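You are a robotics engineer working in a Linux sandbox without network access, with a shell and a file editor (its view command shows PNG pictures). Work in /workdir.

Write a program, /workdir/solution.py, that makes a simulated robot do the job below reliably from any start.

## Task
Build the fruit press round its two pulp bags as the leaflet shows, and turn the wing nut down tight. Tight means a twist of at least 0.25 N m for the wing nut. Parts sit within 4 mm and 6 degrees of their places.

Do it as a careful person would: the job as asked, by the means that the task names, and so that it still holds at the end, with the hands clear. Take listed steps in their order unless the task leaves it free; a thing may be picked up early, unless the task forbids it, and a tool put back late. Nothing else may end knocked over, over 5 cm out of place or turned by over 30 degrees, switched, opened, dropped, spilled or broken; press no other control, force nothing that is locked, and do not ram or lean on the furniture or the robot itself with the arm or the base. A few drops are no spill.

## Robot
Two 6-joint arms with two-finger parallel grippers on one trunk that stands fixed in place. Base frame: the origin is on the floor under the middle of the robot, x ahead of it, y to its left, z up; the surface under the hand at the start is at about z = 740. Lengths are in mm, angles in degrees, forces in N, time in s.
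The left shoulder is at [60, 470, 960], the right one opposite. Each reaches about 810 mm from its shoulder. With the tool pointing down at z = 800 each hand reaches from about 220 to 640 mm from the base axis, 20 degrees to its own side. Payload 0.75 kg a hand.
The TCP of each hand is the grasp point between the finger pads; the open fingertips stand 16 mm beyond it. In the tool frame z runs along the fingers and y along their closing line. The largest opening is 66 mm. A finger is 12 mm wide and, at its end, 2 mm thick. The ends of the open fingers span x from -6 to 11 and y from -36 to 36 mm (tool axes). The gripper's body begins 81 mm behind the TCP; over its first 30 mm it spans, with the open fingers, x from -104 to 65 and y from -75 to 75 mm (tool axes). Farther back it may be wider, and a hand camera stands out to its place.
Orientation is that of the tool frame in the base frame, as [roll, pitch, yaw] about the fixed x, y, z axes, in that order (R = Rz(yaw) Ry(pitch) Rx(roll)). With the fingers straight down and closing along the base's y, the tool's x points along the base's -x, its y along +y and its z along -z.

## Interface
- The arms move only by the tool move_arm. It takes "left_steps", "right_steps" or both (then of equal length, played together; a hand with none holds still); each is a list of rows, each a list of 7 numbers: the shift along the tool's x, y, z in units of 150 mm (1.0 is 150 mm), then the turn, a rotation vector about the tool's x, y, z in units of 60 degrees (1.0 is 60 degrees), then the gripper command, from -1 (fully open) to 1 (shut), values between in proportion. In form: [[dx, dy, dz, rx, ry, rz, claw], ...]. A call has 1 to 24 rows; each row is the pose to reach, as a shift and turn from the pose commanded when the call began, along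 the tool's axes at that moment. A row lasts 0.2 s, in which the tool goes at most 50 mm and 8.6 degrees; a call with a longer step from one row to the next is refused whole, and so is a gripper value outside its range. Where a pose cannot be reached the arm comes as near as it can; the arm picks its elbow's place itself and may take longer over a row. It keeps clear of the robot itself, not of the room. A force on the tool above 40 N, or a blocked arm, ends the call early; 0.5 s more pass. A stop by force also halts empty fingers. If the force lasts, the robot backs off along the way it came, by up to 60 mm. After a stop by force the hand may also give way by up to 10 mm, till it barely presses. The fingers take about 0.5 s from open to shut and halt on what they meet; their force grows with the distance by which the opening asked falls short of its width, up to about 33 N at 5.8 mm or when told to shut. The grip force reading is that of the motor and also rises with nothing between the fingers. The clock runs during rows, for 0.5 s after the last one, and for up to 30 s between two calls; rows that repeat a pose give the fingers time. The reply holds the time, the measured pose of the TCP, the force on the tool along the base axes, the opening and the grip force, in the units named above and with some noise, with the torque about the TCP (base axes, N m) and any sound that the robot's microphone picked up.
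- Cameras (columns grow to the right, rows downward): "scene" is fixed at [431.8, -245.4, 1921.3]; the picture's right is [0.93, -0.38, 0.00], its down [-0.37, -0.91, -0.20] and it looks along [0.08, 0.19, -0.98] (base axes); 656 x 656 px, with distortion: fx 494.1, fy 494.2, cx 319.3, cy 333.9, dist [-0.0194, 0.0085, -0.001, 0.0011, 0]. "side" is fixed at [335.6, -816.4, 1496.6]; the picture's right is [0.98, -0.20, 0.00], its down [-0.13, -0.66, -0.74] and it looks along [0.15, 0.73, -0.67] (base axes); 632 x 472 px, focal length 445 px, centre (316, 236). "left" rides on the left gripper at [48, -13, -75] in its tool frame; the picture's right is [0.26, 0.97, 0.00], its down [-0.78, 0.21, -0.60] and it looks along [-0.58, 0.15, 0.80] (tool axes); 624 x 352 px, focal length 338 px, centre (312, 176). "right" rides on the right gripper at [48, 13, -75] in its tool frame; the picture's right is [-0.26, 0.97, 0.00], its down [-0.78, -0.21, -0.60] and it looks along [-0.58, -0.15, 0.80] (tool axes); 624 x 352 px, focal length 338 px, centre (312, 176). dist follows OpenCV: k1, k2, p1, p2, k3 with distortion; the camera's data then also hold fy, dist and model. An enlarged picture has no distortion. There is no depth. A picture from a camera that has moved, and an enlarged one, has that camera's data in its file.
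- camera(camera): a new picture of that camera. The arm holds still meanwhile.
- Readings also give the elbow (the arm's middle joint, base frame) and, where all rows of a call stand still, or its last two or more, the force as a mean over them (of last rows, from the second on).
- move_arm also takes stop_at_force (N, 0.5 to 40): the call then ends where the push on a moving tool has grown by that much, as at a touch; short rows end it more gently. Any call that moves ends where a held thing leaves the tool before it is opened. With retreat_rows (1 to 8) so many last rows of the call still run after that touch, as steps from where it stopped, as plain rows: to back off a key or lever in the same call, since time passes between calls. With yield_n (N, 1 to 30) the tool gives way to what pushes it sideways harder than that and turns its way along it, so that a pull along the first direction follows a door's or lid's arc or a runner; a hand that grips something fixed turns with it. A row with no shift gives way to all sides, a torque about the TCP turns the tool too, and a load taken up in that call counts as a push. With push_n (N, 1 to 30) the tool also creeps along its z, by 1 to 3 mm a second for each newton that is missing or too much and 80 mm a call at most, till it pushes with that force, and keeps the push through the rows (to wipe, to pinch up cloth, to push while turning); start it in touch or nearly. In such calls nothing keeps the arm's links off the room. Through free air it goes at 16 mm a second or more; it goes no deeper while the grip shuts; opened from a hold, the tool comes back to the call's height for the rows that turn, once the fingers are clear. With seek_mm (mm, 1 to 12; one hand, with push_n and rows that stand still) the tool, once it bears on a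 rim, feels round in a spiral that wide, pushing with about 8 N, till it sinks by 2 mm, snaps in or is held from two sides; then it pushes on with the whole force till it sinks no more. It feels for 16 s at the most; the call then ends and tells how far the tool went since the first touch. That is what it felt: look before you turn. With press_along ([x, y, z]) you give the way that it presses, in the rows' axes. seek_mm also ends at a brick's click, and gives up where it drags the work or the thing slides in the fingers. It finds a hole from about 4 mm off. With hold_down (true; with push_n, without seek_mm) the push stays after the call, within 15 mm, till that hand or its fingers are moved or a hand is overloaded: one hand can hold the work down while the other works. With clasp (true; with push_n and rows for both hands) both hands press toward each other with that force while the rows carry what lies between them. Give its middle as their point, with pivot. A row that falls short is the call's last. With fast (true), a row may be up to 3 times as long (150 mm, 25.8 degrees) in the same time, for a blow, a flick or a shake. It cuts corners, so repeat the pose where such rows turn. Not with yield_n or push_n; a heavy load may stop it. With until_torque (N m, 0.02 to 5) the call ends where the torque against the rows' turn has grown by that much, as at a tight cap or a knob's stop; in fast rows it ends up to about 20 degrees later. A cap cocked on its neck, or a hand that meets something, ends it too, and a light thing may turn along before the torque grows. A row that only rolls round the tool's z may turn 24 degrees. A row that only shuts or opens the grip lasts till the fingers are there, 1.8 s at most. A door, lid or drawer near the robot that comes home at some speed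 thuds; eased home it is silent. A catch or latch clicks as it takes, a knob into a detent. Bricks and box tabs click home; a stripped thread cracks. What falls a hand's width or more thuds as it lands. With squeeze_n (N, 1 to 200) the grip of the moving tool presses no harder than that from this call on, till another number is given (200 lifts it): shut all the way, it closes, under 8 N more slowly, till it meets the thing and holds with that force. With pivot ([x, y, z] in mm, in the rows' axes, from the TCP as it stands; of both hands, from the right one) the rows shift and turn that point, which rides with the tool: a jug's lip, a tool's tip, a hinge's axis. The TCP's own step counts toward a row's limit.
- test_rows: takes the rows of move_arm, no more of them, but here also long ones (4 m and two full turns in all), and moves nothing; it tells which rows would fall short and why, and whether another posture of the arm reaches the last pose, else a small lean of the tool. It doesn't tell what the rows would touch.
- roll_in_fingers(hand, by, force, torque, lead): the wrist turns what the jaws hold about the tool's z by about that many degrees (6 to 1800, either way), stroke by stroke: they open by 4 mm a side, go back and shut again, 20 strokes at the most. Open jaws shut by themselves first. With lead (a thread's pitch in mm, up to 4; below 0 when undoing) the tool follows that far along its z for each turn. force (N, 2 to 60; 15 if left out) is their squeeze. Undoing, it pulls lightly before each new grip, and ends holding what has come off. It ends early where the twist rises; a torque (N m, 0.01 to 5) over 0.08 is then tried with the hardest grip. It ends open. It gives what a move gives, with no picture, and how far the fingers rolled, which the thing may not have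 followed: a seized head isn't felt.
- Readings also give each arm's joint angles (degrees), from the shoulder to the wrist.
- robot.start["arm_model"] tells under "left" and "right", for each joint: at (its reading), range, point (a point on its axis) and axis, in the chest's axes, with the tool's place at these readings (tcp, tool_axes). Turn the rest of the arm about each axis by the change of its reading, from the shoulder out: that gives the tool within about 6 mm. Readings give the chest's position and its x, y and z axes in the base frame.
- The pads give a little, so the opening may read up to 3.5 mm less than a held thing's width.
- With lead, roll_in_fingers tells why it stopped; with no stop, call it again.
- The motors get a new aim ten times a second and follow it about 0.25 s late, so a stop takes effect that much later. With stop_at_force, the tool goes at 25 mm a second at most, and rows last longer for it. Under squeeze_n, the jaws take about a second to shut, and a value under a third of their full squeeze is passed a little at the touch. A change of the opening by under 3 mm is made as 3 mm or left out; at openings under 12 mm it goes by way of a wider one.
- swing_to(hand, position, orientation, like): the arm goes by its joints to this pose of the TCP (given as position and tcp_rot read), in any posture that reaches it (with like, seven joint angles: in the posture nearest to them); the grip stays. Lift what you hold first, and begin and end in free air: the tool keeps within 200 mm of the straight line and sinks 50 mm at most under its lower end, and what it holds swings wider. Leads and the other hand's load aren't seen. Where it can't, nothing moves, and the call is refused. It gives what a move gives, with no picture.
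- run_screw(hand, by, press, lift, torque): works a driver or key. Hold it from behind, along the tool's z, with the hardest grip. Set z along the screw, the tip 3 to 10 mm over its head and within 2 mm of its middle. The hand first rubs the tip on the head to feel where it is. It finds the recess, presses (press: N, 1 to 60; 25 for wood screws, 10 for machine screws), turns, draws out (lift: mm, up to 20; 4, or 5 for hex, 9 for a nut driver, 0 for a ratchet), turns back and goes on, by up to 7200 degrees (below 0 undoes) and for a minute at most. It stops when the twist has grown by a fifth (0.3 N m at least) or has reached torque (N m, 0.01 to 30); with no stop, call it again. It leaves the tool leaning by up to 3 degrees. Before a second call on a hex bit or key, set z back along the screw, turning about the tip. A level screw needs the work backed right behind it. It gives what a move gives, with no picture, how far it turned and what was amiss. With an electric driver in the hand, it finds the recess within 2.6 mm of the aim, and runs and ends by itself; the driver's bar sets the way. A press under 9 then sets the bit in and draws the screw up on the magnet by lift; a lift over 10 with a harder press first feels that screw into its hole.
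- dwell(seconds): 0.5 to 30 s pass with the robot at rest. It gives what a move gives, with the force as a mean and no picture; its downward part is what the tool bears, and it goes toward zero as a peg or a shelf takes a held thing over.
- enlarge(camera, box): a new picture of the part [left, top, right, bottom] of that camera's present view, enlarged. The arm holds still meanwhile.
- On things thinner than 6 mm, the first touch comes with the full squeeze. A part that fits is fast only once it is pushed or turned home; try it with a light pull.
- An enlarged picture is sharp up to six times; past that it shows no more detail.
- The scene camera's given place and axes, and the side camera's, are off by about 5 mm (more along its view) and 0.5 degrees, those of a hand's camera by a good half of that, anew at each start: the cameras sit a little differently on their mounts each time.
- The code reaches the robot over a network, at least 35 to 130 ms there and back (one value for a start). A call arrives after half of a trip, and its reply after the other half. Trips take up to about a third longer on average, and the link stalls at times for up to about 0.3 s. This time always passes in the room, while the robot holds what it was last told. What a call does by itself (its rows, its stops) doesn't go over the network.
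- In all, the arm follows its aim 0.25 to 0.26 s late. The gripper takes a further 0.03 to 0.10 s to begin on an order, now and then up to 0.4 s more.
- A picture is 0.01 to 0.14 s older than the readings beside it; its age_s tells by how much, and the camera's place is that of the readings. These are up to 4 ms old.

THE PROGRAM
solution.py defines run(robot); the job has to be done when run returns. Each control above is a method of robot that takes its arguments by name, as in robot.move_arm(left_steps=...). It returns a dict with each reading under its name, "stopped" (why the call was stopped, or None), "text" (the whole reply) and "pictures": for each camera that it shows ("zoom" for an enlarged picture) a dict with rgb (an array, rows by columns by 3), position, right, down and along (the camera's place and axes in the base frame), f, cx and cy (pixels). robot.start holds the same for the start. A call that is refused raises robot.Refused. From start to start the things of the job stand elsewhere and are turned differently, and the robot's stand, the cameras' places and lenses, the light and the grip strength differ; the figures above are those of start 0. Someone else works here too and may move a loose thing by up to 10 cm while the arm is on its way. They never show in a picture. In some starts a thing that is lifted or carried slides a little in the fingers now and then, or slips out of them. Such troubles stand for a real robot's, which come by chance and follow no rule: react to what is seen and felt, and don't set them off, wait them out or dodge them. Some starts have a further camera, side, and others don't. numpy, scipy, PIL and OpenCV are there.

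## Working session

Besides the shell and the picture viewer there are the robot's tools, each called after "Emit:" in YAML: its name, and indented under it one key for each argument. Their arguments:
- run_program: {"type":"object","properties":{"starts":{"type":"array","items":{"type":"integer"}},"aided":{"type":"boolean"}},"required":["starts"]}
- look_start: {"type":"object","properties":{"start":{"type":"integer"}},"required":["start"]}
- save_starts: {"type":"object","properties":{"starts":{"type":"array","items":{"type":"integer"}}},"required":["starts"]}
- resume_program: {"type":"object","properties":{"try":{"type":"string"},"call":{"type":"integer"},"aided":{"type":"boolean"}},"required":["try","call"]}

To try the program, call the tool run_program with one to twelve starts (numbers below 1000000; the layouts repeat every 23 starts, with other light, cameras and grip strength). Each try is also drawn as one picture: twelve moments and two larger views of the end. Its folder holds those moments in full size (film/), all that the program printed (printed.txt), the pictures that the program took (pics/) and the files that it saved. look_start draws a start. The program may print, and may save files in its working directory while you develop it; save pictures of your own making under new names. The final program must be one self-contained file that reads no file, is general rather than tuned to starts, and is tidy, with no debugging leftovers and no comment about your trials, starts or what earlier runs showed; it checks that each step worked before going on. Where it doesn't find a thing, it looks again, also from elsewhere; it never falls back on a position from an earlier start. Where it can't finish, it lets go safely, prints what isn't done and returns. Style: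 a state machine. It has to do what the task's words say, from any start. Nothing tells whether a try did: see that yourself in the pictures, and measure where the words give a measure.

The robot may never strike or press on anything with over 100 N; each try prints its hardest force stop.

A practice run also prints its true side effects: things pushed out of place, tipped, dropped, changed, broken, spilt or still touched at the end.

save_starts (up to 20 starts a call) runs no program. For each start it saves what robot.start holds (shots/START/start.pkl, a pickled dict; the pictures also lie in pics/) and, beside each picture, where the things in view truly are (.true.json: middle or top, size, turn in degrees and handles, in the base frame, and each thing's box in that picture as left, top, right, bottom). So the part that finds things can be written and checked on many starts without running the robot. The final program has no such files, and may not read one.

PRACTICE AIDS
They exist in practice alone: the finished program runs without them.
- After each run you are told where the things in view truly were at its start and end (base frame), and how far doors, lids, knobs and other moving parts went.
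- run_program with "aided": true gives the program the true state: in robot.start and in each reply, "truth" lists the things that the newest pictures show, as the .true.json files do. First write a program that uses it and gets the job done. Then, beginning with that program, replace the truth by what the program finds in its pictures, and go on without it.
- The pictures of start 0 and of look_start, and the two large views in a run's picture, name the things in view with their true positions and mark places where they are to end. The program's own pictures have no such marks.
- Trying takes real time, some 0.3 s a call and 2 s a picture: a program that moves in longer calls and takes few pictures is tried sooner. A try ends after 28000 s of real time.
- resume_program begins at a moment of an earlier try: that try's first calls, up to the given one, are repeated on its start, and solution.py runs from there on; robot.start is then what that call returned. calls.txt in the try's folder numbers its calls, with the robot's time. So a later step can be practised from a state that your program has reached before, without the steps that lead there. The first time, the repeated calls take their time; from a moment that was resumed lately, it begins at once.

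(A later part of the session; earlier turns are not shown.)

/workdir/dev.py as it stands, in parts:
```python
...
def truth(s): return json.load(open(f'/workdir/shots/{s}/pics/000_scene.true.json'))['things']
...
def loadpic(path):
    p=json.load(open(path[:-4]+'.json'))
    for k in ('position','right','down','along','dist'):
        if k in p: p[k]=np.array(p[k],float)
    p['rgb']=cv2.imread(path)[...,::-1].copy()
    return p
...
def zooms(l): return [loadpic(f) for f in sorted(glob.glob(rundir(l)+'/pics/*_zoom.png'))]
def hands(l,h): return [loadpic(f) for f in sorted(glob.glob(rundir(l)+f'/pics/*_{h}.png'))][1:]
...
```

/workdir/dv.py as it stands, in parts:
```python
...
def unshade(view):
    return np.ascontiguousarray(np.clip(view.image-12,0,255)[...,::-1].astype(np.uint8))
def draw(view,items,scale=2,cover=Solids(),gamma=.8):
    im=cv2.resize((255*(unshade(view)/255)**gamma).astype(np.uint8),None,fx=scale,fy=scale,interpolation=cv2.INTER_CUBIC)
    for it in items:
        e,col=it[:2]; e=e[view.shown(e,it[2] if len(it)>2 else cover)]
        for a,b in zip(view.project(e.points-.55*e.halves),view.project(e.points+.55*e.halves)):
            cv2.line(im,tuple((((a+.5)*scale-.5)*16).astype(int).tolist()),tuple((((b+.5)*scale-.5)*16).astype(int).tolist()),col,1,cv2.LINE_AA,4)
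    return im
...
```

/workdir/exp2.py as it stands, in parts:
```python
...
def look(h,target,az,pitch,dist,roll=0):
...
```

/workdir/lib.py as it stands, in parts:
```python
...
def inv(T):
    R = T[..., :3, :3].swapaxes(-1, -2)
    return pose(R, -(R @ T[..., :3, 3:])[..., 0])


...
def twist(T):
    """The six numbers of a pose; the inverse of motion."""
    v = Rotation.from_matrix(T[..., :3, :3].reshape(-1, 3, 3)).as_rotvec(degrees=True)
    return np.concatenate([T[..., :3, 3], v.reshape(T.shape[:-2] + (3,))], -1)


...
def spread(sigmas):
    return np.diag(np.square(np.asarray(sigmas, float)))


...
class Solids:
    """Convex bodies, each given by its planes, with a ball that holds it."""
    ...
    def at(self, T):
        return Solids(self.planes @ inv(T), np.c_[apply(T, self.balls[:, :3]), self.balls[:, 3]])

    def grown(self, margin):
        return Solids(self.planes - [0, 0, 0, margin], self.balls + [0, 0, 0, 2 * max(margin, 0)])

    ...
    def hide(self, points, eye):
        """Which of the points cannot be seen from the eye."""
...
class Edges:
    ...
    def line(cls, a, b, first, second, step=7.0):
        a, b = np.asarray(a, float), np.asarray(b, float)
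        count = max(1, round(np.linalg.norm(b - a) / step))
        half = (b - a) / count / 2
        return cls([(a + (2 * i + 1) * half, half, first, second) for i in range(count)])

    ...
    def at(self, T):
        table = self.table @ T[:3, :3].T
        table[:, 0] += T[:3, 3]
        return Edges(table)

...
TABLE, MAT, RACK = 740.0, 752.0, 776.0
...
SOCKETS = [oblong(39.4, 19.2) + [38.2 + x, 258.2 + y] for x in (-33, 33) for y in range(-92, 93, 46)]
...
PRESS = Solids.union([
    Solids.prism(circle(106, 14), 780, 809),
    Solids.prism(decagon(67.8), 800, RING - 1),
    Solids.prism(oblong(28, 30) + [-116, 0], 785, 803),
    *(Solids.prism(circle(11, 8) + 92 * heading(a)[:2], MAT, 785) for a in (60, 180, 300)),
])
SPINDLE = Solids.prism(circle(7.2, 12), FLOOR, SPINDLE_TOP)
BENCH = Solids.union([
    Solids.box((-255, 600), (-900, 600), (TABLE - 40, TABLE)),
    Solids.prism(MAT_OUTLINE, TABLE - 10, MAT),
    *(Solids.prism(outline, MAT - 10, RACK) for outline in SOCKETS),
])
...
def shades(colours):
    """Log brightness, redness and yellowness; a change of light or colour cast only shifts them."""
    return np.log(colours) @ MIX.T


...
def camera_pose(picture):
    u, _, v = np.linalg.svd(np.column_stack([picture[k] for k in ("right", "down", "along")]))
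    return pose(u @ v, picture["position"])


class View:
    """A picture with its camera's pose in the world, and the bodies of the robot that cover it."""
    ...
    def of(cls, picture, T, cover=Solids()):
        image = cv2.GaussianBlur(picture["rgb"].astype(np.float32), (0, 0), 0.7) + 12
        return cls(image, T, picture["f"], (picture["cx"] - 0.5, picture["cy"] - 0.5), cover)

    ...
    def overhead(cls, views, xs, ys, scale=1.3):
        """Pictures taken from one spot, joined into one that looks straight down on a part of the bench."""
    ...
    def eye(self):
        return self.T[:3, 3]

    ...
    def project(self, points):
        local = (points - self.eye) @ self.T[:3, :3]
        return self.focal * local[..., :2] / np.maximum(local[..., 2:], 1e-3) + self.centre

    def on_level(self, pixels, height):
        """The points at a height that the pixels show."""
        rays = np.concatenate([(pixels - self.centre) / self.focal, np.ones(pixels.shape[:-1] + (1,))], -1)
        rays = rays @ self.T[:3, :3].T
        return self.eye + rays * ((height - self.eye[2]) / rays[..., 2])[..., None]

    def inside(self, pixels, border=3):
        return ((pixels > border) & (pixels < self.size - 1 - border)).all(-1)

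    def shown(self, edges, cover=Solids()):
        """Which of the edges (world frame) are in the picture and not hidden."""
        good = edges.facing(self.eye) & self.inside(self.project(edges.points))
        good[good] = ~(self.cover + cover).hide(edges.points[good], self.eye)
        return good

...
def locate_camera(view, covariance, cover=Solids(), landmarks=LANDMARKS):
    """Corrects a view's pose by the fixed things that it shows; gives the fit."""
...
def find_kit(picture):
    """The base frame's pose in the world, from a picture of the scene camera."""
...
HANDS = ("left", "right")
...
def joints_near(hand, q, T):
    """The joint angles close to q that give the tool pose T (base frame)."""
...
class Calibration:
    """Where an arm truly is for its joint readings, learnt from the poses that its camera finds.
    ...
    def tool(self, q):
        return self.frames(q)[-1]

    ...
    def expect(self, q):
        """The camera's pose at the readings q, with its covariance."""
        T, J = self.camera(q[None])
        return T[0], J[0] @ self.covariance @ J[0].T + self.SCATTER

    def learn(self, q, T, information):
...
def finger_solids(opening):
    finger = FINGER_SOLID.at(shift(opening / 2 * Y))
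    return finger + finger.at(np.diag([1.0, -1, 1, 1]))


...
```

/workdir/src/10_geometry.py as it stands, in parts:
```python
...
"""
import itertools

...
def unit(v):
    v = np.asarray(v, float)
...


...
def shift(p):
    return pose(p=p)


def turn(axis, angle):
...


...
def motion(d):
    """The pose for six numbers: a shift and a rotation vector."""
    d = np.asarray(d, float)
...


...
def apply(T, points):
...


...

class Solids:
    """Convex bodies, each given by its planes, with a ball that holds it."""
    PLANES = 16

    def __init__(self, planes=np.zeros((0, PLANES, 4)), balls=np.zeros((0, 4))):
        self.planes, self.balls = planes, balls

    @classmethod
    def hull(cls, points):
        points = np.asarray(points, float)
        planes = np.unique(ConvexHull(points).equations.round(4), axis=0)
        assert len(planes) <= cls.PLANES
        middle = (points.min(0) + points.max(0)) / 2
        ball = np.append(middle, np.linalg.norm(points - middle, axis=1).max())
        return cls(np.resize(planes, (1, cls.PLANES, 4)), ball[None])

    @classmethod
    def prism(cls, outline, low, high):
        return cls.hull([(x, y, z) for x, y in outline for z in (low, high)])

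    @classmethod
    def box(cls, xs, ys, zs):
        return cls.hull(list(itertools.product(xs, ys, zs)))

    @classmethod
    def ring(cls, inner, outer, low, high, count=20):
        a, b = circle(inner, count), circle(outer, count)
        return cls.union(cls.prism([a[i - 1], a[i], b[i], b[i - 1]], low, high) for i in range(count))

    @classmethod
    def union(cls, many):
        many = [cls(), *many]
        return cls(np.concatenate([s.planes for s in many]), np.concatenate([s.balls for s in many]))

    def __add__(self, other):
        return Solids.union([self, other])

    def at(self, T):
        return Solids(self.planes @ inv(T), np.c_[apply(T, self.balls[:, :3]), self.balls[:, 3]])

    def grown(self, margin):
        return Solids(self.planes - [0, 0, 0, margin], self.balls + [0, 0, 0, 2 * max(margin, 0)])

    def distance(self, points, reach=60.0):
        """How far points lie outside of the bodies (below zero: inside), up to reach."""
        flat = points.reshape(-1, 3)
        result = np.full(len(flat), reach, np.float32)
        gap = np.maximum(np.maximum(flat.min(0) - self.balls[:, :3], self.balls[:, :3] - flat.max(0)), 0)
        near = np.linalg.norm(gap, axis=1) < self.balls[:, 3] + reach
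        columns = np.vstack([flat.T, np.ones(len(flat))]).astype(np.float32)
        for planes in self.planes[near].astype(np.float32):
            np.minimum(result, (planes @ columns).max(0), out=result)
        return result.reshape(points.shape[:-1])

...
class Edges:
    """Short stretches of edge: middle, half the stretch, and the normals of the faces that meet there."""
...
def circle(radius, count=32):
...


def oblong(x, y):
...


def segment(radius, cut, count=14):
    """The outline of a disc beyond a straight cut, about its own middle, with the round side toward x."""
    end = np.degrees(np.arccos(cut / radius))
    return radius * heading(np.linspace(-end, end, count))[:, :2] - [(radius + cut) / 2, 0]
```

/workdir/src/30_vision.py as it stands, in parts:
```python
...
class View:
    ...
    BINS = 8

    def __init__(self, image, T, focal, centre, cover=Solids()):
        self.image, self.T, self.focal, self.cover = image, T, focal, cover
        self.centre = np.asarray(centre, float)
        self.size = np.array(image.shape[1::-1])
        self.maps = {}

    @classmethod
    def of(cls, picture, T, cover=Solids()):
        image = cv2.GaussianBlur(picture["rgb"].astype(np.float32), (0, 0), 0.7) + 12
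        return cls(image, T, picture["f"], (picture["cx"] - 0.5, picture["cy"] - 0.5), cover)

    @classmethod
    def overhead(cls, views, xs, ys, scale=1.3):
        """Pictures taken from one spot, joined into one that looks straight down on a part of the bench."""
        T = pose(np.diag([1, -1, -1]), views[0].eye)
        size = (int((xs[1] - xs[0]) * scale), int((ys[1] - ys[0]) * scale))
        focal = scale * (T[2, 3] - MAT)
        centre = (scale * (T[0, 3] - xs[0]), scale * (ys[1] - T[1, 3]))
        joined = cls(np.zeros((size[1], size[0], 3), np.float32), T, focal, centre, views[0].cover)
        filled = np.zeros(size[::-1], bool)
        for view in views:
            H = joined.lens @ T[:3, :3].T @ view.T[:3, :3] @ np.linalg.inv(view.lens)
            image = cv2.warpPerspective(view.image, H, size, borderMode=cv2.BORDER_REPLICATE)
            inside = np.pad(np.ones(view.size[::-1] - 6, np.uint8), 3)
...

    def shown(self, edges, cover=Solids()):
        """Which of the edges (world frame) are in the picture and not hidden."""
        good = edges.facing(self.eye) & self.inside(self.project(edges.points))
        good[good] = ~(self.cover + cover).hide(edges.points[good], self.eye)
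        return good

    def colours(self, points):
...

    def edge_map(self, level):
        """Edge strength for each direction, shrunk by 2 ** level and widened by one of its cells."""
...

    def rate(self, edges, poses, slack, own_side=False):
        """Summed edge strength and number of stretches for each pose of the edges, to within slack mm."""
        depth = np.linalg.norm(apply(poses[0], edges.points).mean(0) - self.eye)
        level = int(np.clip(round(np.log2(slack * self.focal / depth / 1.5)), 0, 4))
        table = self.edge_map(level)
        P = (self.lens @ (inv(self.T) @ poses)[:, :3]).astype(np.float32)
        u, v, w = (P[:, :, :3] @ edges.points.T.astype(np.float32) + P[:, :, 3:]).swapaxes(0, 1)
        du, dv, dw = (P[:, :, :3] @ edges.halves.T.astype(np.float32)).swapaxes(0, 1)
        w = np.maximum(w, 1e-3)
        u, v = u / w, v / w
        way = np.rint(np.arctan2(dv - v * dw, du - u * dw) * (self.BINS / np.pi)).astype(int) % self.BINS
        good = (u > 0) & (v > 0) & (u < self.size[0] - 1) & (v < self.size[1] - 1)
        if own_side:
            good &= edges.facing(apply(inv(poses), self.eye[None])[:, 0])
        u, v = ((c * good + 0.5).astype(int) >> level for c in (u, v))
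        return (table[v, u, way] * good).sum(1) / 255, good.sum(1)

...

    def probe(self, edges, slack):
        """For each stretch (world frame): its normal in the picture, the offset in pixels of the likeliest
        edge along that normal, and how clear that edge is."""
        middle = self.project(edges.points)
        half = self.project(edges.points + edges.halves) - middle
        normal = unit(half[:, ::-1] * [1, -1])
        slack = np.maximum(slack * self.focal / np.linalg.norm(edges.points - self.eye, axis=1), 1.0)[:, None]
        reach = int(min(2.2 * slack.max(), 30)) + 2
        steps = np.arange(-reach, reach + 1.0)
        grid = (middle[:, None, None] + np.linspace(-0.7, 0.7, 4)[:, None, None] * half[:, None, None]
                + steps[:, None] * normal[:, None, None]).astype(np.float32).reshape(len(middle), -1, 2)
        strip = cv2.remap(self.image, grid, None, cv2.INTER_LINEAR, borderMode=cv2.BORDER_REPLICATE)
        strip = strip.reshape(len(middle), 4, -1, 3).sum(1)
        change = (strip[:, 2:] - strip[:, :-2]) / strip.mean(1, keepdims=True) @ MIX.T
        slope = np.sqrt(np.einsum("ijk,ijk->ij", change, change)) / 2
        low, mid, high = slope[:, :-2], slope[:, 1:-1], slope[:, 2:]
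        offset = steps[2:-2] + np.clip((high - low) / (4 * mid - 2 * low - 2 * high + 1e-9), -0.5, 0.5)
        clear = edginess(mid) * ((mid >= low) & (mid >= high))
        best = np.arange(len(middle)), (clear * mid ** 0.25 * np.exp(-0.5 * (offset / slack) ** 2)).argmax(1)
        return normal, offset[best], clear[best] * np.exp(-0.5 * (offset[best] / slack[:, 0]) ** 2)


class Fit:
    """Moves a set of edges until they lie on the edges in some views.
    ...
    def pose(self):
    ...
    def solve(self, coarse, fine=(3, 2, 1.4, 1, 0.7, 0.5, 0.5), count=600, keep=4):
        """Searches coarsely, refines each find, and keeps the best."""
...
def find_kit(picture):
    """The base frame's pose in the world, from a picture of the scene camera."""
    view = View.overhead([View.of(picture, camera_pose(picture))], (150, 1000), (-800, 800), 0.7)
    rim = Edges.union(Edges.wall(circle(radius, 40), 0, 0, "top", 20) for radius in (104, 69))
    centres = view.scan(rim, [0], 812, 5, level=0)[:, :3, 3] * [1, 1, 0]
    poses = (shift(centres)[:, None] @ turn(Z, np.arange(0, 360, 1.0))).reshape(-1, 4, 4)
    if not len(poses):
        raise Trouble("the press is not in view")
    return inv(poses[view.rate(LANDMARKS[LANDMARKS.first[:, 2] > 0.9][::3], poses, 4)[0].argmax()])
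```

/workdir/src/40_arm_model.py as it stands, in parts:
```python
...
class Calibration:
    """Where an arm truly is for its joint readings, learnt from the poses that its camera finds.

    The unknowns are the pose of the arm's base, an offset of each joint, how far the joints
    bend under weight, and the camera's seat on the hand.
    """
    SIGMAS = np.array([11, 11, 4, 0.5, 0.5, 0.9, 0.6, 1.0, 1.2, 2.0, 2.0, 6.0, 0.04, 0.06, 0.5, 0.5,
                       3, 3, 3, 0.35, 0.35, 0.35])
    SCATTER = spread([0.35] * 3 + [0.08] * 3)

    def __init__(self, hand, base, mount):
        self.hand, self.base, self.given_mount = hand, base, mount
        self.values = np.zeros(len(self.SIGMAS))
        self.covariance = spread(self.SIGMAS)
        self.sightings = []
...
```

```bash
cd /workdir && cat > tmp/t14.py <<'E'
from dv import *
A3=pickle.load(open('tmp/cal3.pkl','rb')); d='runs/012_start6'; log=pickle.load(open(d+'/log.pkl','rb'))
for h in HANDS[:1]:
    c,S=A3[6,h]; c.SCATTER=Calibration.SCATTER; c.sightings=[(s['q'],s['T'],s['info']@np.linalg.inv(np.eye(6)+c.SCATTER@s['info'])) for s in S]
    s=S[-1]; c.learn(s['q'],s['T'],s['info']);c.learn(s['q'],s['T'],s['info'])
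    for f,e in zip(sorted(glob.glob(d+f'/pics/*_{h}.png'))[1:],[e for e in log if e['h']==h]):
        p=dev.loadpic(f); q=joints_near(h,np.delete(e['r'][h+'_joint angles'],2),camera_pose(p)@inv(c.given_mount))
        T,cov=c.expect(q); v=View.of(p,T,finger_solids(66).grown(3).at(c.tool(q))); f=locate_camera(v,cov+spread([4,4,4,1,1,1]))
        print(e['tag'].ljust(6),round(f.quality,2),twist(inv(T)@v.T),(q-e['cmd']).round(1),p['age_s'],e['r']['time'])
E
./py tmp/t14.py; cat runs/012_start6/calls.txt | head -12 | cut -c1-200
```

```text
swing  0.9 [ 3.58 -3.54  6.95  1.11  0.96  0.  ] [-0.1  0.   1.9 -0.3 -0.3 -0.3] 0.063 6.7
dwell  0.88 [ 2.37 -1.99  0.95 -0.23 -0.01  0.17] [-0.1 -0.   1.6 -0.3 -0.4 -0.3] 0.068 8.8
zero   0.89 [ 2.38 -2.2   0.98 -0.26  0.01  0.16] [-0.1  0.   1.6 -0.3 -0.4 -0.3] 0.079 9.7
back   0.89 [ 1.55 -1.29  0.34 -0.3  -0.12  0.13] [-0.1  1.8  0.9 -0.1 -0.5 -0. ] 0.078 10.8
again  0.88 [ 2.04 -1.85  0.35 -0.34 -0.06  0.04] [-0.1 -0.   1.9 -0.2 -0.7 -0.3] 0.087 12.1
swing  0.89 [ 0.37 -0.25  0.21 -0.05 -0.01  0.03] [-0.1  0.1  1.2 -0.3 -0.1 -0.3] 0.092 17.1
dwell  0.9 [ 0.12 -0.07  0.05 -0.06 -0.03  0.02] [-0.1  0.4  0.6 -0.3  0.  -0.1] 0.064 19.3
zero   0.89 [ 0.17 -0.16 -0.01 -0.08 -0.03  0.02] [-0.1  0.5  0.6 -0.3  0.  -0.1] 0.084 20.2
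back   0.89 [-0.09 -0.03 -0.14 -0.04  0.01 -0.02] [-0.1  1.7  0.5 -0.2 -0.1 -0.2] 0.073 21.3
again  0.9 [-0.12 -0.57 -0.06 -0.1   0.04 -0.02] [-0.1 -0.1  1.5 -0.3 -0.5 -0.2] 0.093 22.4
swing  0.86 [ 0.54 -0.31 -0.35 -0.06 -0.06  0.08] [-0.1  0.5  0.5 -0.2  0.6 -0.3] 0.084 26.6
dwell  0.85 [ 0.3  -0.24 -0.02 -0.08 -0.04  0.02] [-0.1  0.5  0.5 -0.2  0.5 -0.3] 0.09 28.8
zero   0.85 [ 0.28 -0.28 -0.03 -0.09 -0.04  0.02] [-0.1  0.5  0.5 -0.2  0.5 -0.3] 0.09 29.7
back   0.84 [ 0.45  0.01  0.31 -0.05 -0.05 -0.03] [-0.   1.7 -0.1 -0.1  0.6 -0.2] 0.076 30.8
again  0.86 [ 0.3  -0.25 -0.2  -0.06 -0.02  0.01] [-0.1  0.2  1.1 -0.1 -0.3 -0. ] 0.085 31.8
swing  0.9 [ 3.96 -4.03  8.04  1.41  1.17 -0.03] [-0.   0.9  1.  -0.2  0.4  0.2] 0.075 36.5
dwell  0.88 [ 2.63 -2.5   0.91 -0.26  0.01  0.16] [-0.   0.8  0.9 -0.2  0.2  0.1] 0.07 38.6
zero   0.88 [ 2.65 -2.68  0.92 -0.29  0.01  0.17] [-0.   0.8  0.9 -0.2  0.2  0.1] 0.067 39.5
back   0.89 [ 1.44 -1.43  1.12 -0.21 -0.03  0.09] [-0.   2.   0.5 -0.3 -0.1  0. ] 0.086 40.7
again  0.89 [ 1.93 -2.06  0.87 -0.2   0.02  0.15] [-0.  -0.4  2.3 -0.4 -0.8 -0.2] 0.065 41.8
1 2.2 s swing_to
2 3.9 s swing_to
3 4.0 s enlarge
4 6.7 s swing_to
5 6.7 s camera
6 8.8 s dwell
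7 8.9 s camera
8 9.7 s move_arm
9 9.8 s camera
10 10.8 s move_arm
11 10.9 s camera
12 12.1 s move_arm
```

```bash
cd /workdir
python - <<'E'
p='src/40_arm_model.py'; s=open(p).read()
s=s.replace("0.6, 1.0, 1.2, 2.0, 2.0, 6.0, 0.04, 0.06, 0.5, 0.5,","0.6, 0.6, 0.8, 3.5, 2.2, 4.5, 0.02, 0.03, 0.1, 0.1,")
open(p,'w').write(s)
E
cat > tmp/mkdata.py <<'E'
from dv import *
# best poses for the dataset's views, saved for quick loading
A2=pickle.load(open('tmp/cal2.pkl','rb')); out={}
for l in range(23):
    Zs=dev.zooms(l); base=find_kit(Zs[0]); T0=base@camera_pose(Zs[0])
    top=View.overhead([View.of(p,T0) for p in Zs[1:]],(-300,290),(-640,640)); b=top.T; f=locate_camera(top,spread([12,12,8,.5,.5,.6]))
    o=dict(base=base,scene=top.T@inv(b)@T0,hands={})
    for h in HANDS:
        c0,S=A2[l,h]; c=Calibration(h,base,c0.given_mount)
        for s in S[2:]+S[1:2]:
            if s['ql']>.7 and (s['q'][2]>22 or s is not S[2]): c.learn(s['q'],s['T'],s['info'])
        Ts=[]
        for i,(p,s) in enumerate(zip(dev.hands(l,h),S)):
            T=s['T']
            if i>2:
                T,cov=c.expect(s['q']); v=View.of(p,T,finger_solids(66).grown(3).at(T@inv(c.mount))); locate_camera(v,cov); T=v.T
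            Ts.append(T)
        o['hands'][h]=(Ts,c.mount,c)
    out[l]=o
pickle.dump(out,open('tmp/data.pkl','wb'))
E
./py tmp/mkdata.py; cat >> dv.py <<'E'

def load(l):
    """top view and hand views (world poses) of dataset l"""
    o=pickle.load(open('/workdir/tmp/data.pkl','rb'))[l]
    top=View.overhead([View.of(p,o['scene']) for p in dev.zooms(l)[1:]],(-300,290),(-640,640))
    vs=[View.of(p,T,finger_solids(66).grown(2).at(T@inv(o['hands'][h][1]))) for h in HANDS for p,T in zip(dev.hands(l,h),o['hands'][h][0])]
    return top,vs
def crop(view,point,radius,size=300,items=(),cover=Solids()):
    d=np.linalg.norm(point-view.eye); c=view.project(np.asarray(point,float)); k=size/(2*radius*view.focal/d)
    if not view.inside(c,5): return None
    M=np.array([[k,0,size/2-k*c[0]],[0,k,size/2-k*c[1]]]); im=cv2.warpAffine((255*(unshade(view)/255)**.75).astype(np.uint8),M,(size,size),flags=cv2.INTER_CUBIC)
    for it in items:
        e,col=it[:2]; e=e[view.shown(e,it[2] if len(it)>2 else cover)]
        for a,b in zip(view.project(e.points-.5*e.halves),view.project(e.points+.5*e.halves)):
            cv2.line(im,tuple(((M@[*a,1])*16).astype(int).tolist()),tuple(((M@[*b,1])*16).astype(int).tolist()),col,1,cv2.LINE_AA,4)
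    return im
def sheet(ims,cols,out='tmp/a.png'):
    ims=[i for i in ims if i is not None]; ims+=[0*ims[0]]*(-len(ims)%cols)
    cv2.imwrite(out,np.vstack([np.hstack(ims[i:i+cols]) for i in range(0,len(ims),cols)]))
def true_parts(l):
    T=dev.truth(l); s=[t for t in T if 'sleeve' in t['name']][0]; c=np.array(s['centre'])*[1,1,0]+[165,155,0]
    return [dict(t,at=np.array(t['centre'])-c) for t in T]
E
cat > tmp/t15.py <<'E'
from dv import *
ims=[]
for l in (0,1,2,3,4,5,7,20):
    top,vs=load(l); s=shades(top.image); red=(s[...,1]-np.median(s[...,1])>.35)&(s[...,2]<np.median(s[...,2])-.12)
    n,lab,st,ce=cv2.connectedComponentsWithStats(red.astype(np.uint8))
    for i in range(1,n):
        p=top.on_level(ce[i],770)
        if 1200<st[i,4]<3800 and p[1]<-150:
            k=[crop(v,p,62,230) for v in [top]+vs if not v.cover.hide(p[None],v.eye)[0]]; ims+=[i for i in k if i is not None][:4]
sheet(ims[:32],8)
E
./py tmp/t15.py
```

```text
(no output)
```

View /workdir/tmp/a.png

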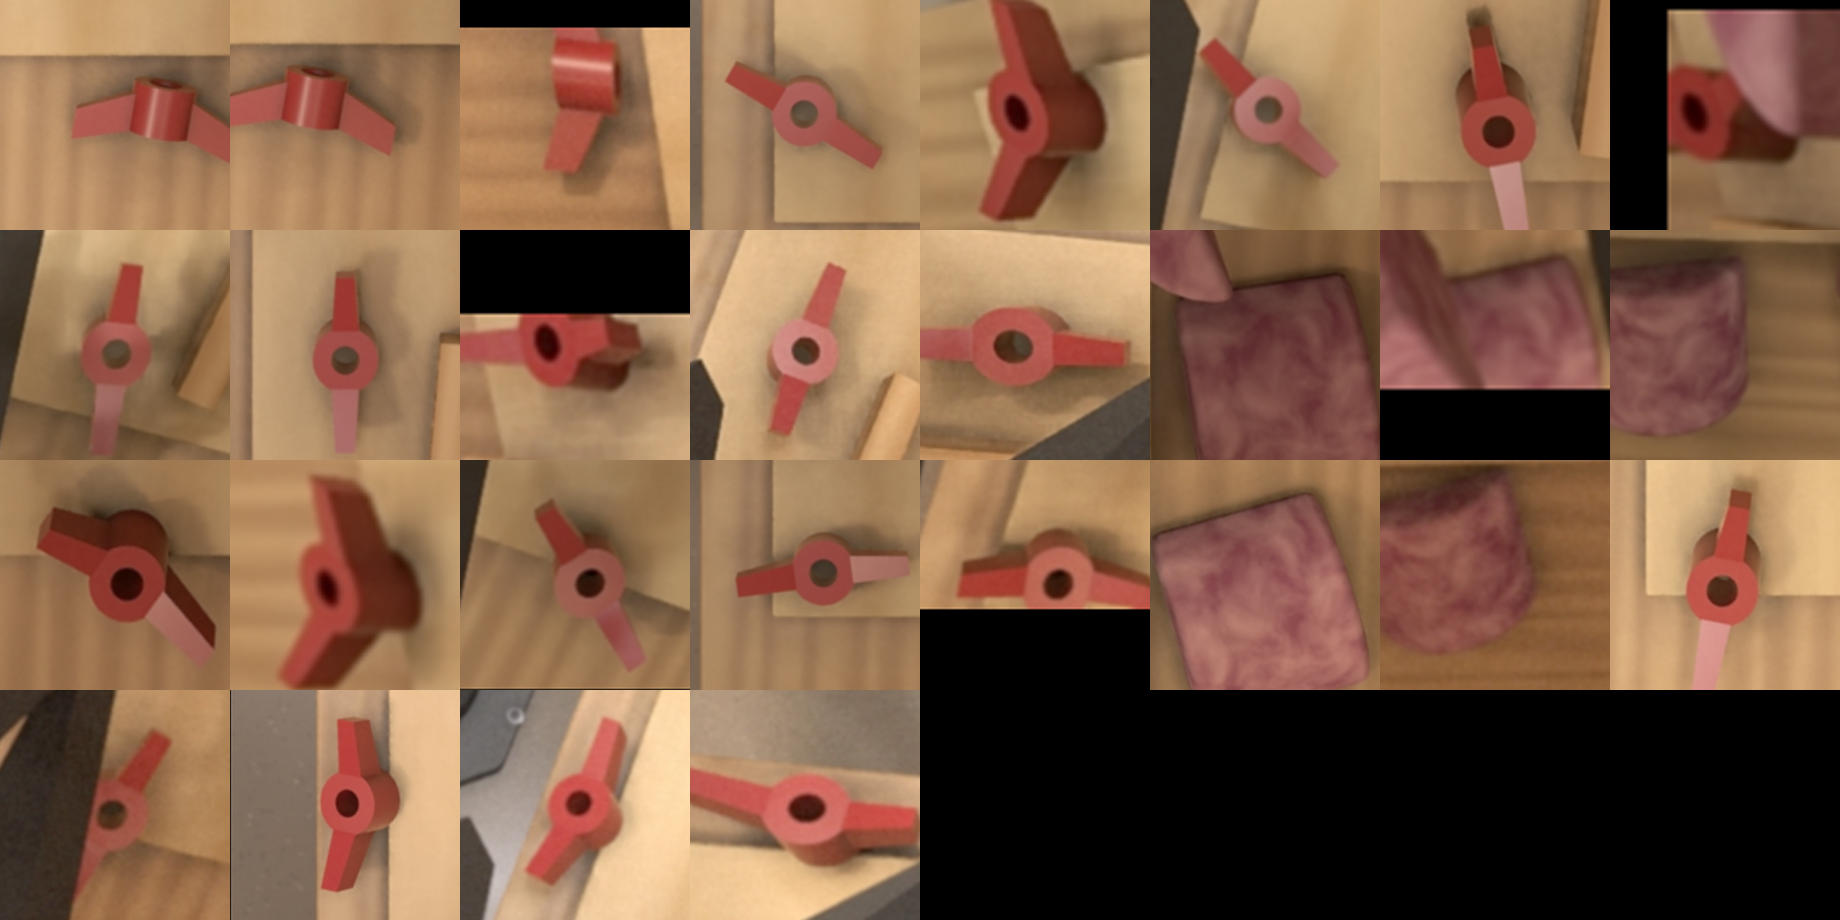

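```bash
cd /workdir && python - <<'E'
p='src/10_geometry.py'; s=open(p).read()
s=s.replace('''    @classmethod
    def prism(cls, outline, low, high):
        return cls.hull([(x, y, z) for x, y in outline for z in (low, high)])
''','''    @classmethod
    def prism(cls, outline, low, high):
        return cls.hull(prism(outline, low, high))
''')
s=s.replace('''    @classmethod
    def ring(cls, inner, outer, low, high, count=20):
        a, b = circle(inner, count), circle(outer, count)
        return cls.union(cls.prism([a[i - 1], a[i], b[i], b[i - 1]], low, high) for i in range(count))

''','')
s=s.replace('''    @classmethod
    def wall(cls, outline''','''    @classmethod
    def hull(cls, points, step=7.0):
        hull = ConvexHull(points)
        normals = hull.equations[:, :3]
        return cls.union([cls.line(*hull.points[np.delete(hull.simplices[i], k)], normals[i], normals[j], step)
                          for (i, k), j in np.ndenumerate(hull.neighbors)
                          if j > i and normals[i] @ normals[j] < 0.999])

    @classmethod
    def wall(cls, outline''')
s=s.replace('''def segment(radius''','''def prism(outline, low, high):
    return np.array([(x, y, z) for x, y in outline for z in (low, high)])


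def ring(inner, outer, low, high, count):
    """The convex pieces of a ring."""
    a, b = circle(inner, count), circle(outer, count)
    return [prism([a[i - 1], a[i], b[i], b[i - 1]], low, high) for i in range(count)]


def skin(pieces, count):
    """Points spread over the outside of some convex pieces, with their normals."""
    hulls = [ConvexHull(piece) for piece in pieces]
    corners = np.concatenate([hull.points[hull.simplices] for hull in hulls])
    normals = np.concatenate([hull.equations[:, :3] for hull in hulls])
    areas = np.linalg.norm(np.cross(corners[:, 1] - corners[:, 0], corners[:, 2] - corners[:, 0]), axis=1)
    faces = np.searchsorted(np.cumsum(areas), (np.arange(count) + 0.5) / count * areas.sum())
    points = (np.random.default_rng(0).dirichlet(np.ones(3), count)[:, None] @ corners[faces])[:, 0]
    outside = Solids.union(map(Solids.hull, pieces)).distance(points + 0.5 * normals[faces]) > 0.2
    return points[outside], normals[faces][outside]


def segment(radius''')
open(p,'w').write(s)

p='src/30_vision.py'; s=open(p).read()
a=s.index("    def rate(self"); b=s.index("    def probe(self")
s=s[:a]+'''    def trace(self, edges, poses, own_side):
        """Column, row and direction of each stretch at each pose, and whether it shows."""
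        P = (self.lens @ (inv(self.T) @ poses)[:, :3]).astype(np.float32)
        u, v, w = (P[:, :, :3] @ edges.points.T.astype(np.float32) + P[:, :, 3:]).swapaxes(0, 1)
        du, dv, dw = (P[:, :, :3] @ edges.halves.T.astype(np.float32)).swapaxes(0, 1)
        w = np.maximum(w, 1e-3)
        u, v = u / w, v / w
        way = np.rint(np.arctan2(dv - v * dw, du - u * dw) * (self.BINS / np.pi)).astype(int) % self.BINS
        facing = edges.facing(apply(inv(poses), self.eye[None])[:, 0]) if own_side else np.ones(u.shape, bool)
        return u, v, way, facing

    def rate(self, edges, poses, slack, own_side=False):
        """Summed edge strength and number of stretches for each pose of the edges, to within slack mm."""
        depth = np.linalg.norm(apply(poses[0], edges.points).mean(0) - self.eye)
        level = int(np.clip(round(np.log2(slack * self.focal / depth / 1.5)), 0, 4))
        u, v, way, good = self.trace(edges, poses, own_side)
        good &= (u > 0) & (v > 0) & (u < self.size[0] - 1) & (v < self.size[1] - 1)
        u, v = ((c * good + 0.5).astype(int) >> level for c in (u, v))
        return (self.edge_map(level)[v, u, way] * good).sum(1) / 255, good.sum(1)

    def scan(self, edges, poses, most, known=Solids(), level=2, tile=48):
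        """Slides the edges, in each of the poses, over this overhead view; gives the best matches and scores.
        Edges of known bodies count little."""
        cell, pad, height = 2 ** level, 160 >> level, poses[0, 2, 3]
        table = self.edge_map(level)
        rows, columns = table.shape[:2]
        places = self.on_level((np.mgrid[:columns, :rows].T + 0.5) * cell - 0.5, height)
        table = table >> 2 * self.covered(known, cell)[:rows, :columns, None]
        planes = np.pad(np.moveaxis(table, 2, 0), ((0, 1), (pad, pad + tile), (pad, pad + tile)))
        windows = np.lib.stride_tricks.sliding_window_view(np.ascontiguousarray(planes), (tile, tile), (1, 2))
        best, which = np.zeros((2, rows + tile, columns + tile), np.float32)
        for row, column in itertools.product(range(0, rows, tile), range(0, columns, tile)):
            middle = np.minimum([row + tile // 2, column + tile // 2], [rows - 1, columns - 1])
            u, v, way, good = self.trace(edges, shift(places[tuple(middle)] * [1, 1, 0]) @ poses, True)
            pick = np.argsort(~good, axis=1, kind="stable")[:, :good.sum(1).max()]
            u, v, way, good = (np.take_along_axis(a, pick, 1) for a in (u, v, way, good))
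            u, v = ((c + 0.5).astype(int) >> level for c in (u, v))
            total = windows[np.where(good, way, self.BINS), v - middle[0] + row + pad,
                            u - middle[1] + column + pad].sum(1, dtype=np.uint16)
            score = total / (255 * good.sum(1) + 500).astype(np.float32)[:, None, None]
            best[row:row + tile, column:column + tile] = score.max(0)
            which[row:row + tile, column:column + tile] = score.argmax(0)
        smooth = cv2.GaussianBlur(best[:rows, :columns], (0, 0), 0.7)
        v, u = np.nonzero((smooth == cv2.dilate(smooth, np.ones((5, 5)))) & (smooth > 0.12))
        order = np.argsort(-smooth[v, u])[:most]
        v, u = v[order], u[order]
        return shift(places[v, u] * [1, 1, 0]) @ poses[which[v, u].astype(int)], smooth[v, u]

    def covered(self, solids, cell):
        """A mask, shrunk by cell, of what the bodies cover in the picture."""
        mask = np.zeros(self.size[::-1] // cell + 1, np.uint8)
        for corners in solids.corners:
            outline = cv2.convexHull(np.rint((self.project(corners) + 0.5) / cell - 0.5).astype(np.int32))
            cv2.fillConvexPoly(mask, outline, 1)
        return cv2.dilate(mask, np.ones((3, 3)))

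'''+s[b:]
s=s.replace('''    centres = view.scan(rim, [0], 812, 5, level=0)[:, :3, 3] * [1, 1, 0]''','''    centres = view.scan(rim, shift([812 * Z]), 5, level=0, tile=200)[0][:, :3, 3] * [1, 1, 0]''')
open(p,'w').write(s)

p='src/10_geometry.py'; s=open(p).read()
a=s.index("class Solids:"); b=s.index("    def distance(self")
s=s[:a]+'''class Solids:
    """Convex bodies, each given by its planes and its corners, with a ball that holds it."""
    PLANES, CORNERS = 16, 28

    def __init__(self, planes=np.zeros((0, PLANES, 4)), corners=np.zeros((0, CORNERS, 3)), margin=0.0):
        self.planes, self.corners = planes, corners
        middle = (corners.min(1) + corners.max(1)) / 2
        radius = np.linalg.norm(corners - middle[:, None], axis=2).max(1, initial=0)
        self.balls = np.c_[middle, radius + 2 * max(margin, 3)]

    @classmethod
    def hull(cls, points):
        planes = np.unique(ConvexHull(points).equations.round(4), axis=0)
        assert len(planes) <= cls.PLANES and len(points) <= cls.CORNERS
        return cls(np.resize(planes, (1, cls.PLANES, 4)), np.resize(points, (1, cls.CORNERS, 3)).astype(float))

    @classmethod
    def prism(cls, outline, low, high):
        return cls.hull(prism(outline, low, high))

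    @classmethod
    def box(cls, xs, ys, zs):
        return cls.hull(list(itertools.product(xs, ys, zs)))

    @classmethod
    def union(cls, many):
        many = [cls(), *many]
        return cls(np.concatenate([s.planes for s in many]), np.concatenate([s.corners for s in many]))

    def __add__(self, other):
        return Solids.union([self, other])

    def at(self, T):
        return Solids(self.planes @ inv(T), apply(T, self.corners))

    def grown(self, margin):
        return Solids(self.planes - [0, 0, 0, margin], self.corners, margin)

'''+s[b:]
open(p,'w').write(s)
E
cat > src/25_parts.py <<'E'


# ---------------------------------------------------------------- the loose parts

class Kind:
    """A sort of part, in a frame about its middle whose z is up in the finished press.

    tint: redness and yellowness next to wood. rests: the directions (own frame) that may point up.
    """

    def __init__(self, name, pieces, edges, count, tint, rests, twins):
        self.name, self.count, self.tint, self.twins = name, count, np.array(tint), np.array(twins)
        self.solids = Solids.union(map(Solids.hull, pieces))
        self.edges = edges[self.solids.distance(edges.points) > -1]
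        self.points, self.normals = skin(pieces, 240)
        self.corners = np.unique(np.concatenate(pieces), axis=0)
        self.rests = [self.resting(unit(up)) for up in rests]

    def resting(self, up):
        """The pose in which the part lies on the mat with that side up."""
        R = Rotation.align_vectors([Z], [up])[0].as_matrix()
        return pose(R, (MAT - (self.corners @ up).min()) * Z)


def spins(count, *flips):
    """The turns about z, and the half turns about other axes, that leave a shape as it is."""
    return [turn(Z, 360 * i / count) @ flip for flip in (np.eye(4), *(turn(a, 180) for a in flips)) for i in range(count)]


def plain(outline, height):
    piece = prism(outline, -height / 2, height / 2)
    return [piece], Edges.hull(piece)


def bore(radius, height, count=12):
    return Edges.wall(circle(radius, count)[::-1], -height / 2, height / 2, "top foot")


def tube(inner, outer, height, count):
    edges = Edges.wall(circle(outer, 2 * count), -height / 2, height / 2, step=12) + bore(inner, height, 2 * count)
    return ring(inner, outer, -height / 2, height / 2, count), edges


def slab(length, width, height, hole):
    pieces, edges = plain(oblong(length, width), height)
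    return pieces, edges + bore(hole, height)


def wing_nut(radius=16.5, height=30, hole=7.5, root=(14, 6.8, -8, 14), tip=(46, 5, 9, 26)):
    wing = np.array([(x, s * y, z) for x, y, *zs in (root, tip) for z in zs for s in (1, -1)])
    wings = [wing, wing * [-1, -1, 1]]
    edges = [Edges.wall(circle(radius, 20), -height / 2, height / 2), bore(hole, height, 10), *map(Edges.hull, wings)]
    return [prism(circle(radius, 14), -height / 2, height / 2), *wings], Edges.union(edges)


WOOD, RED, GREY = (0.0, 0.0), (0.75, -0.28), (-0.15, -0.22)
SLEEVE = Kind("sleeve", *tube(7.6, 9.4, 80, 8), 1, GREY, [Z, X], spins(12, X))
STAVE = Kind("stave", *plain(oblong(10, 30), 120), 10, WOOD, [X, Z, Y, (1, 0, 1.1), (0, 1, 1.2)], spins(2, X))
HOOP = Kind("hoop", *tube(55.5, 72, 19, 20), 1, RED, [Z], spins(20))
BAG = Kind("bag", *plain(segment(50.9, 11.9), 86), 2, (0.4, -0.3), [Z, X, -X], spins(1, X))
BOARD = Kind("board", *plain(segment(51.7, 8.5), 22), 2, WOOD, [Z], spins(1, X))
BLOCK = Kind("block", *plain(oblong(22, 80), 24), 2, WOOD, [Z, Y], spins(2, X))
PLATE = Kind("plate", *slab(72, 34, 12, 8.5), 1, GREY, [Z], spins(2, X))
NUT = Kind("nut", *wing_nut(), 1, RED, [Z, Y, -Z], spins(2))
KINDS = (HOOP, BAG, NUT, PLATE, SLEEVE, BOARD, BLOCK, STAVE)
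E
cat > tmp/t16.py <<'E'
from dv import *
import sys
l=int(sys.argv[1]); top,vs=load(l); print(twist(inv(find_kit(dev.zooms(l)[0]))))
tp=true_parts(l)
known=PRESS+SPINDLE+Solids.union(Solids.prism(o,MAT,RACK) for o in SOCKETS)
for k in KINDS:
    for r in k.rests:
        t=time.process_time(); P,S=top.scan(k.edges,turn(Z,np.arange(0,360 if k in (BAG,BOARD,NUT) else 180,7.5))@r,30,known)
        m=''
        for t_ in tp:
            if k.name in t_['name']:
                d=np.linalg.norm(top.project(P[:,:3,3])-top.project(t_['at']),axis=1)/1.3; m+=f' {d.argmin()}({d.min():.0f})' if d.min()<9 else ' -'
        print(k.name,len(k.edges),f'{time.process_time()-t:.2f}s',S[:12],m)
E
./py tmp/t16.py 4
```

```text
[501.79 -27.17  -0.     0.     0.    -1.  ]
hoop 240 0.24s [0.63 0.42 0.38 0.36 0.27 0.26 0.25 0.25 0.25 0.24 0.24 0.24]  0(0)
bag 222 0.13s [0.6  0.52 0.51 0.5  0.5  0.48 0.47 0.47 0.47 0.47 0.46 0.46]  0(1) -
bag 222 0.11s [0.54 0.45 0.44 0.43 0.43 0.42 0.41 0.4  0.39 0.39 0.39 0.38]  - 0(2)
bag 222 0.11s [0.54 0.46 0.46 0.45 0.45 0.45 0.42 0.41 0.39 0.38 0.37 0.37]  - -
nut 186 0.12s [0.59 0.42 0.39 0.37 0.37 0.37 0.36 0.36 0.35 0.35 0.34 0.34] 
nut 186 0.11s [0.52 0.48 0.46 0.45 0.44 0.44 0.44 0.43 0.43 0.43 0.43 0.43] 
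nut 186 0.14s [0.51 0.42 0.4  0.39 0.39 0.38 0.37 0.36 0.36 0.36 0.35 0.35] 
plate 92 0.06s [0.67 0.46 0.45 0.45 0.44 0.44 0.43 0.43 0.43 0.42 0.42 0.41] 
sleeve 176 0.05s [0.63 0.46 0.43 0.41 0.4  0.4  0.4  0.4  0.38 0.38 0.37 0.36]  0(2)
sleeve 176 0.05s [0.63 0.59 0.56 0.52 0.51 0.51 0.5  0.5  0.5  0.5  0.49 0.48]  -
board 124 0.09s [0.64 0.61 0.59 0.53 0.51 0.5  0.5  0.49 0.48 0.47 0.45 0.44]  0(1)
block 68 0.04s [0.62 0.6  0.55 0.54 0.54 0.51 0.5  0.49 0.49 0.49 0.48 0.48]  0(1)
block 68 0.04s [0.65 0.57 0.56 0.55 0.54 0.54 0.53 0.53 0.52 0.5  0.5  0.48]  -
stave 88 0.05s [0.65 0.65 0.63 0.63 0.63 0.59 0.55 0.54 0.52 0.52 0.51 0.51]  5(2) 7(2) - 3(3) 1(2) 4(2) - 2(3) - 0(1)
stave 88 0.05s [0.63 0.6  0.59 0.58 0.55 0.55 0.55 0.55 0.53 0.53 0.52 0.52]  - - 25(5) - - - 3(3) - - -
stave 88 0.05s [0.52 0.51 0.51 0.51 0.5  0.5  0.49 0.48 0.47 0.47 0.47 0.47]  18(8) 2(6) - - - - - - - -
stave 88 0.05s [0.59 0.59 0.58 0.58 0.57 0.56 0.56 0.54 0.53 0.53 0.53 0.51]  - - - - - - - 12(3) - 0(7)
stave 88 0.05s [0.59 0.55 0.52 0.52 0.52 0.51 0.51 0.49 0.49 0.49 0.49 0.49]  - - - - - - - - - -
```

```bash
cd /workdir && cat > src/35_finder.py <<'E'


# ---------------------------------------------------------------- finding the parts

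STANDS = PRESS + SPINDLE + Solids.union(Solids.prism(outline, MAT, RACK) for outline in SOCKETS)


class Part:
    def __init__(self, kind, T, quality=1.0):
        self.kind, self.pose, self.quality = kind, T, quality

    @property
    def solids(self):
        return self.kind.solids.at(self.pose)

    @property
    def middle(self):
        return self.pose[:3, 3]

    @property
    def points(self):
        return apply(self.pose, np.vstack([self.kind.points, self.kind.edges.points]))


def bodies(parts):
    return Solids.union(part.solids for part in parts)


def tint_of(part, views, cover):
    """The redness and yellowness of a part next to wood, and how uneven its faces look."""
    points, normals = apply(part.pose, part.kind.points), part.kind.normals @ part.pose[:3, :3].T
    tints = []
    for view in views:
        good = ((unit(view.eye - points) * normals).sum(1) > 0.3) & view.inside(view.project(points))
        good[good] = ~(view.cover + cover + part.solids.grown(-1)).hide(points[good], view.eye)
        tints.append(view.colours(points[good])[:, 1:] - view.wood)
    return np.vstack(tints)


def guesses(kind, top, views, known, most=24):
    """Likely poses of a kind of part, the best first."""
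    random = np.random.default_rng(0)
    turns = turn(Z, np.arange(0, 360 if len(kind.twins) == 2 else 180, 7.5))[:1 if kind is HOOP else None]
    found = np.concatenate([top.scan(kind.edges, turns @ rest, most, known)[0] for rest in kind.rests])
    edges = kind.edges[random.permutation(len(kind.edges))[:70]]
    results = []
    for T in found:
        ray = (top.eye - T[:3, 3]) / (top.eye - T[:3, 3])[2]
        change = random.normal(size=(60, 6)) * [1.5, 1.5, 0, 6, 6, 3] * (random.random((60, 6)) < 0.4)
        change[:, :3] += np.outer(np.resize([0, -12, 0, -6, 10, -12, 0, 24, 5, 16], 60), ray)
        trials = shift(T[:3, 3]) @ motion(change) @ pose(T[:3, :3])
        rated = [view.rate(edges, trials, 3, True) for view in views if view.sees(T[:3, 3], known)]
        support, count = np.sum([top.rate(edges, trials, 3, True), *rated], axis=0)
        results.append(((support / (count + 15)).max(), trials[(support / (count + 15)).argmax()]))
    return sorted(results, key=lambda result: -result[0])


def fit_part(kind, T, views, cover, sigmas=(3, 3, 4, 7, 7, 4), coarse=(4, 3, 2)):
    views = [view for view in views if view.inside(view.project(T[:3, 3]), -60)]
    return Fit(kind.edges, T, views, shift(T[:3, 3]), spread(sigmas), cover, kind.solids).solve(coarse, count=200, keep=2)
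E
python - <<'E'
p='/workdir/src/30_vision.py'; s=open(p).read()
s=s.replace('''    def shown(self''','''    def sees(self, point, cover=Solids()):
        return self.inside(self.project(point)) and not (self.cover + cover).hide(point[None], self.eye)[0]

    @functools.cached_property
    def wood(self):
        """The redness and yellowness of the bench's wood in this picture."""
        tints = shades(self.image[::8, ::8]).reshape(-1, 3)[:, 1:]
        return np.median(tints[tints[:, 1] > np.percentile(tints[:, 1], 60)], axis=0)

    def shown(self''')
open(p,'w').write(s)
p='/workdir/src/10_geometry.py'; s=open(p).read()
s=s.replace("import itertools","import functools\nimport itertools"); open(p,'w').write(s)
E
cat > tmp/t17.py <<'E'
from dv import *
import sys
for l in map(int,sys.argv[1:]):
  top,vs=load(l); tp=true_parts(l); parts=[]
  for k in KINDS:
    t=time.process_time(); known=STANDS+bodies(parts)
    G=guesses(k,top,vs,known,40 if k is STAVE else 12); t1=time.process_time(); out=''; n=0
    for s,T in G[:k.count*2+3]:
        p=Part(k,T)
        if ((known+BENCH).distance(p.points)<-3).mean()>.2: out+=f' [{s:.2f} x]'; continue
        f=fit_part(k,T,[top]+vs,known); p=Part(k,f.pose); ti=np.median(tint_of(p,[top]+vs,known),axis=0)
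        d=[np.linalg.norm(t_['at']-p.middle) for t_ in tp if k.name in t_['name']]+[99]
        out+=f' [{s:.2f} q{f.quality:.2f} n{f.count:.0f} d{min(d):.0f} t{ti[0]:.2f},{ti[1]:.2f}]'
        if f.quality>.55 and n<k.count: parts.append(p); known+=p.solids; n+=1
    print(k.name,f'{t1-t:.1f}+{time.process_time()-t1:.1f}s',out)
  cv2.imwrite('tmp/a.png',cv2.rotate(draw(top,[(p.kind.edges.at(p.pose),(0,255,0),p.solids.grown(-1)) for p in parts],1),cv2.ROTATE_90_COUNTERCLOCKWISE))
E
./py tmp/t17.py 4
```

```text
hoop 0.3+0.4s  [0.59 q0.73 n303 d2 t0.49,-0.24] [0.32 q0.22 n220 d18 t-0.02,-0.08] [0.30 q0.25 n252 d28 t-0.03,-0.08] [0.24 q0.27 n236 d35 t0.11,-0.10] [0.22 x]
bag 0.5+0.6s  [0.46 q0.67 n265 d3 t0.24,-0.26] [0.40 q0.45 n166 d99 t-0.03,-0.02] [0.39 q0.55 n149 d4 t0.24,-0.26] [0.34 q0.49 n86 d99 t-0.08,-0.07] [0.33 q0.49 n182 d99 t-0.02,-0.01] [0.33 q0.42 n134 d99 t-0.05,-0.06] [0.32 q0.45 n157 d99 t-0.04,-0.03]
nut 0.4+0.4s  [0.46 q0.75 n245 d99 t0.60,-0.09] [0.32 q0.51 n200 d99 t0.46,-0.05] [0.30 q0.44 n176 d99 t-0.02,0.01] [0.28 q0.29 n386 d99 t-0.03,-0.01] [0.27 q0.39 n187 d99 t0.02,0.02]
plate 0.1+0.3s  [0.62 q0.85 n268 d99 t-0.22,-0.21] [0.41 q0.48 n126 d99 t-0.00,0.01] [0.39 q0.38 n126 d99 t-0.06,-0.07] [0.36 q0.39 n126 d99 t0.00,0.02] [0.35 q0.49 n193 d99 t0.04,0.04]
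sleeve 0.2+0.5s  [0.51 q0.69 n189 d1 t-0.06,-0.03] [0.50 q0.51 n420 d94 t-0.00,-0.00] [0.41 q0.56 n204 d67 t-0.04,-0.02] [0.40 q0.44 n146 d99 t-0.00,0.02] [0.39 q0.37 n97 d99 t-0.04,-0.04]
board 0.1+0.5s  [0.54 q0.71 n263 d2 t0.00,-0.03] [0.53 q0.73 n292 d99 t0.00,-0.01] [0.40 q0.38 n168 d94 t-0.08,-0.09] [0.37 q0.48 n196 d99 t-0.05,-0.06] [0.36 q0.38 n185 d83 t-0.14,-0.10] [0.36 q0.62 n60 d99 t-0.15,-0.11] [0.36 q0.42 n134 d99 t0.00,0.02]
block 0.2+0.4s  [0.61 q0.77 n175 d0 t-0.02,-0.01] [0.55 q0.69 n355 d99 t0.01,0.01] [0.53 q0.72 n124 d99 t-0.00,0.01] [0.45 q0.57 n102 d99 t-0.01,0.01] [0.43 q0.44 n226 d99 t0.02,0.00] [0.41 q0.53 n162 d99 t-0.02,0.00] [0.39 x]
stave 0.6+1.5s  [0.60 q0.80 n137 d1 t-0.00,0.02] [0.56 q0.70 n181 d1 t0.01,0.01] [0.54 q0.64 n379 d0 t-0.03,-0.01] [0.54 q0.75 n294 d1 t0.01,0.01] [0.54 q0.74 n216 d1 t-0.04,-0.01] [0.53 q0.64 n204 d1 t0.06,0.03] [0.53 q0.60 n148 d12 t-0.00,0.01] [0.53 q0.76 n179 d2 t0.03,0.03] [0.46 q0.76 n48 d99 t0.17,-0.30] [0.43 q0.45 n172 d99 t-0.06,-0.06] [0.42 q0.56 n147 d64 t-0.16,-0.12] [0.42 q0.61 n66 d99 t-0.21,-0.14] [0.41 q0.37 n154 d24 t-0.06,-0.08] [0.41 x] [0.41 q0.61 n66 d99 t-0.20,-0.14] [0.41 q0.43 n75 d35 t-0.18,-0.16] [0.41 q0.52 n170 d71 t-0.05,-0.06] [0.40 q0.55 n69 d99 t-0.20,-0.14] [0.40 q0.49 n115 d68 t0.01,0.02] [0.40 q0.56 n179 d99 t-0.06,-0.07] [0.40 q0.73 n48 d99 t0.11,-0.23] [0.40 q0.50 n75 d99 t0.02,0.02] [0.40 q0.33 n101 d99 t0.01,-0.01]
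```

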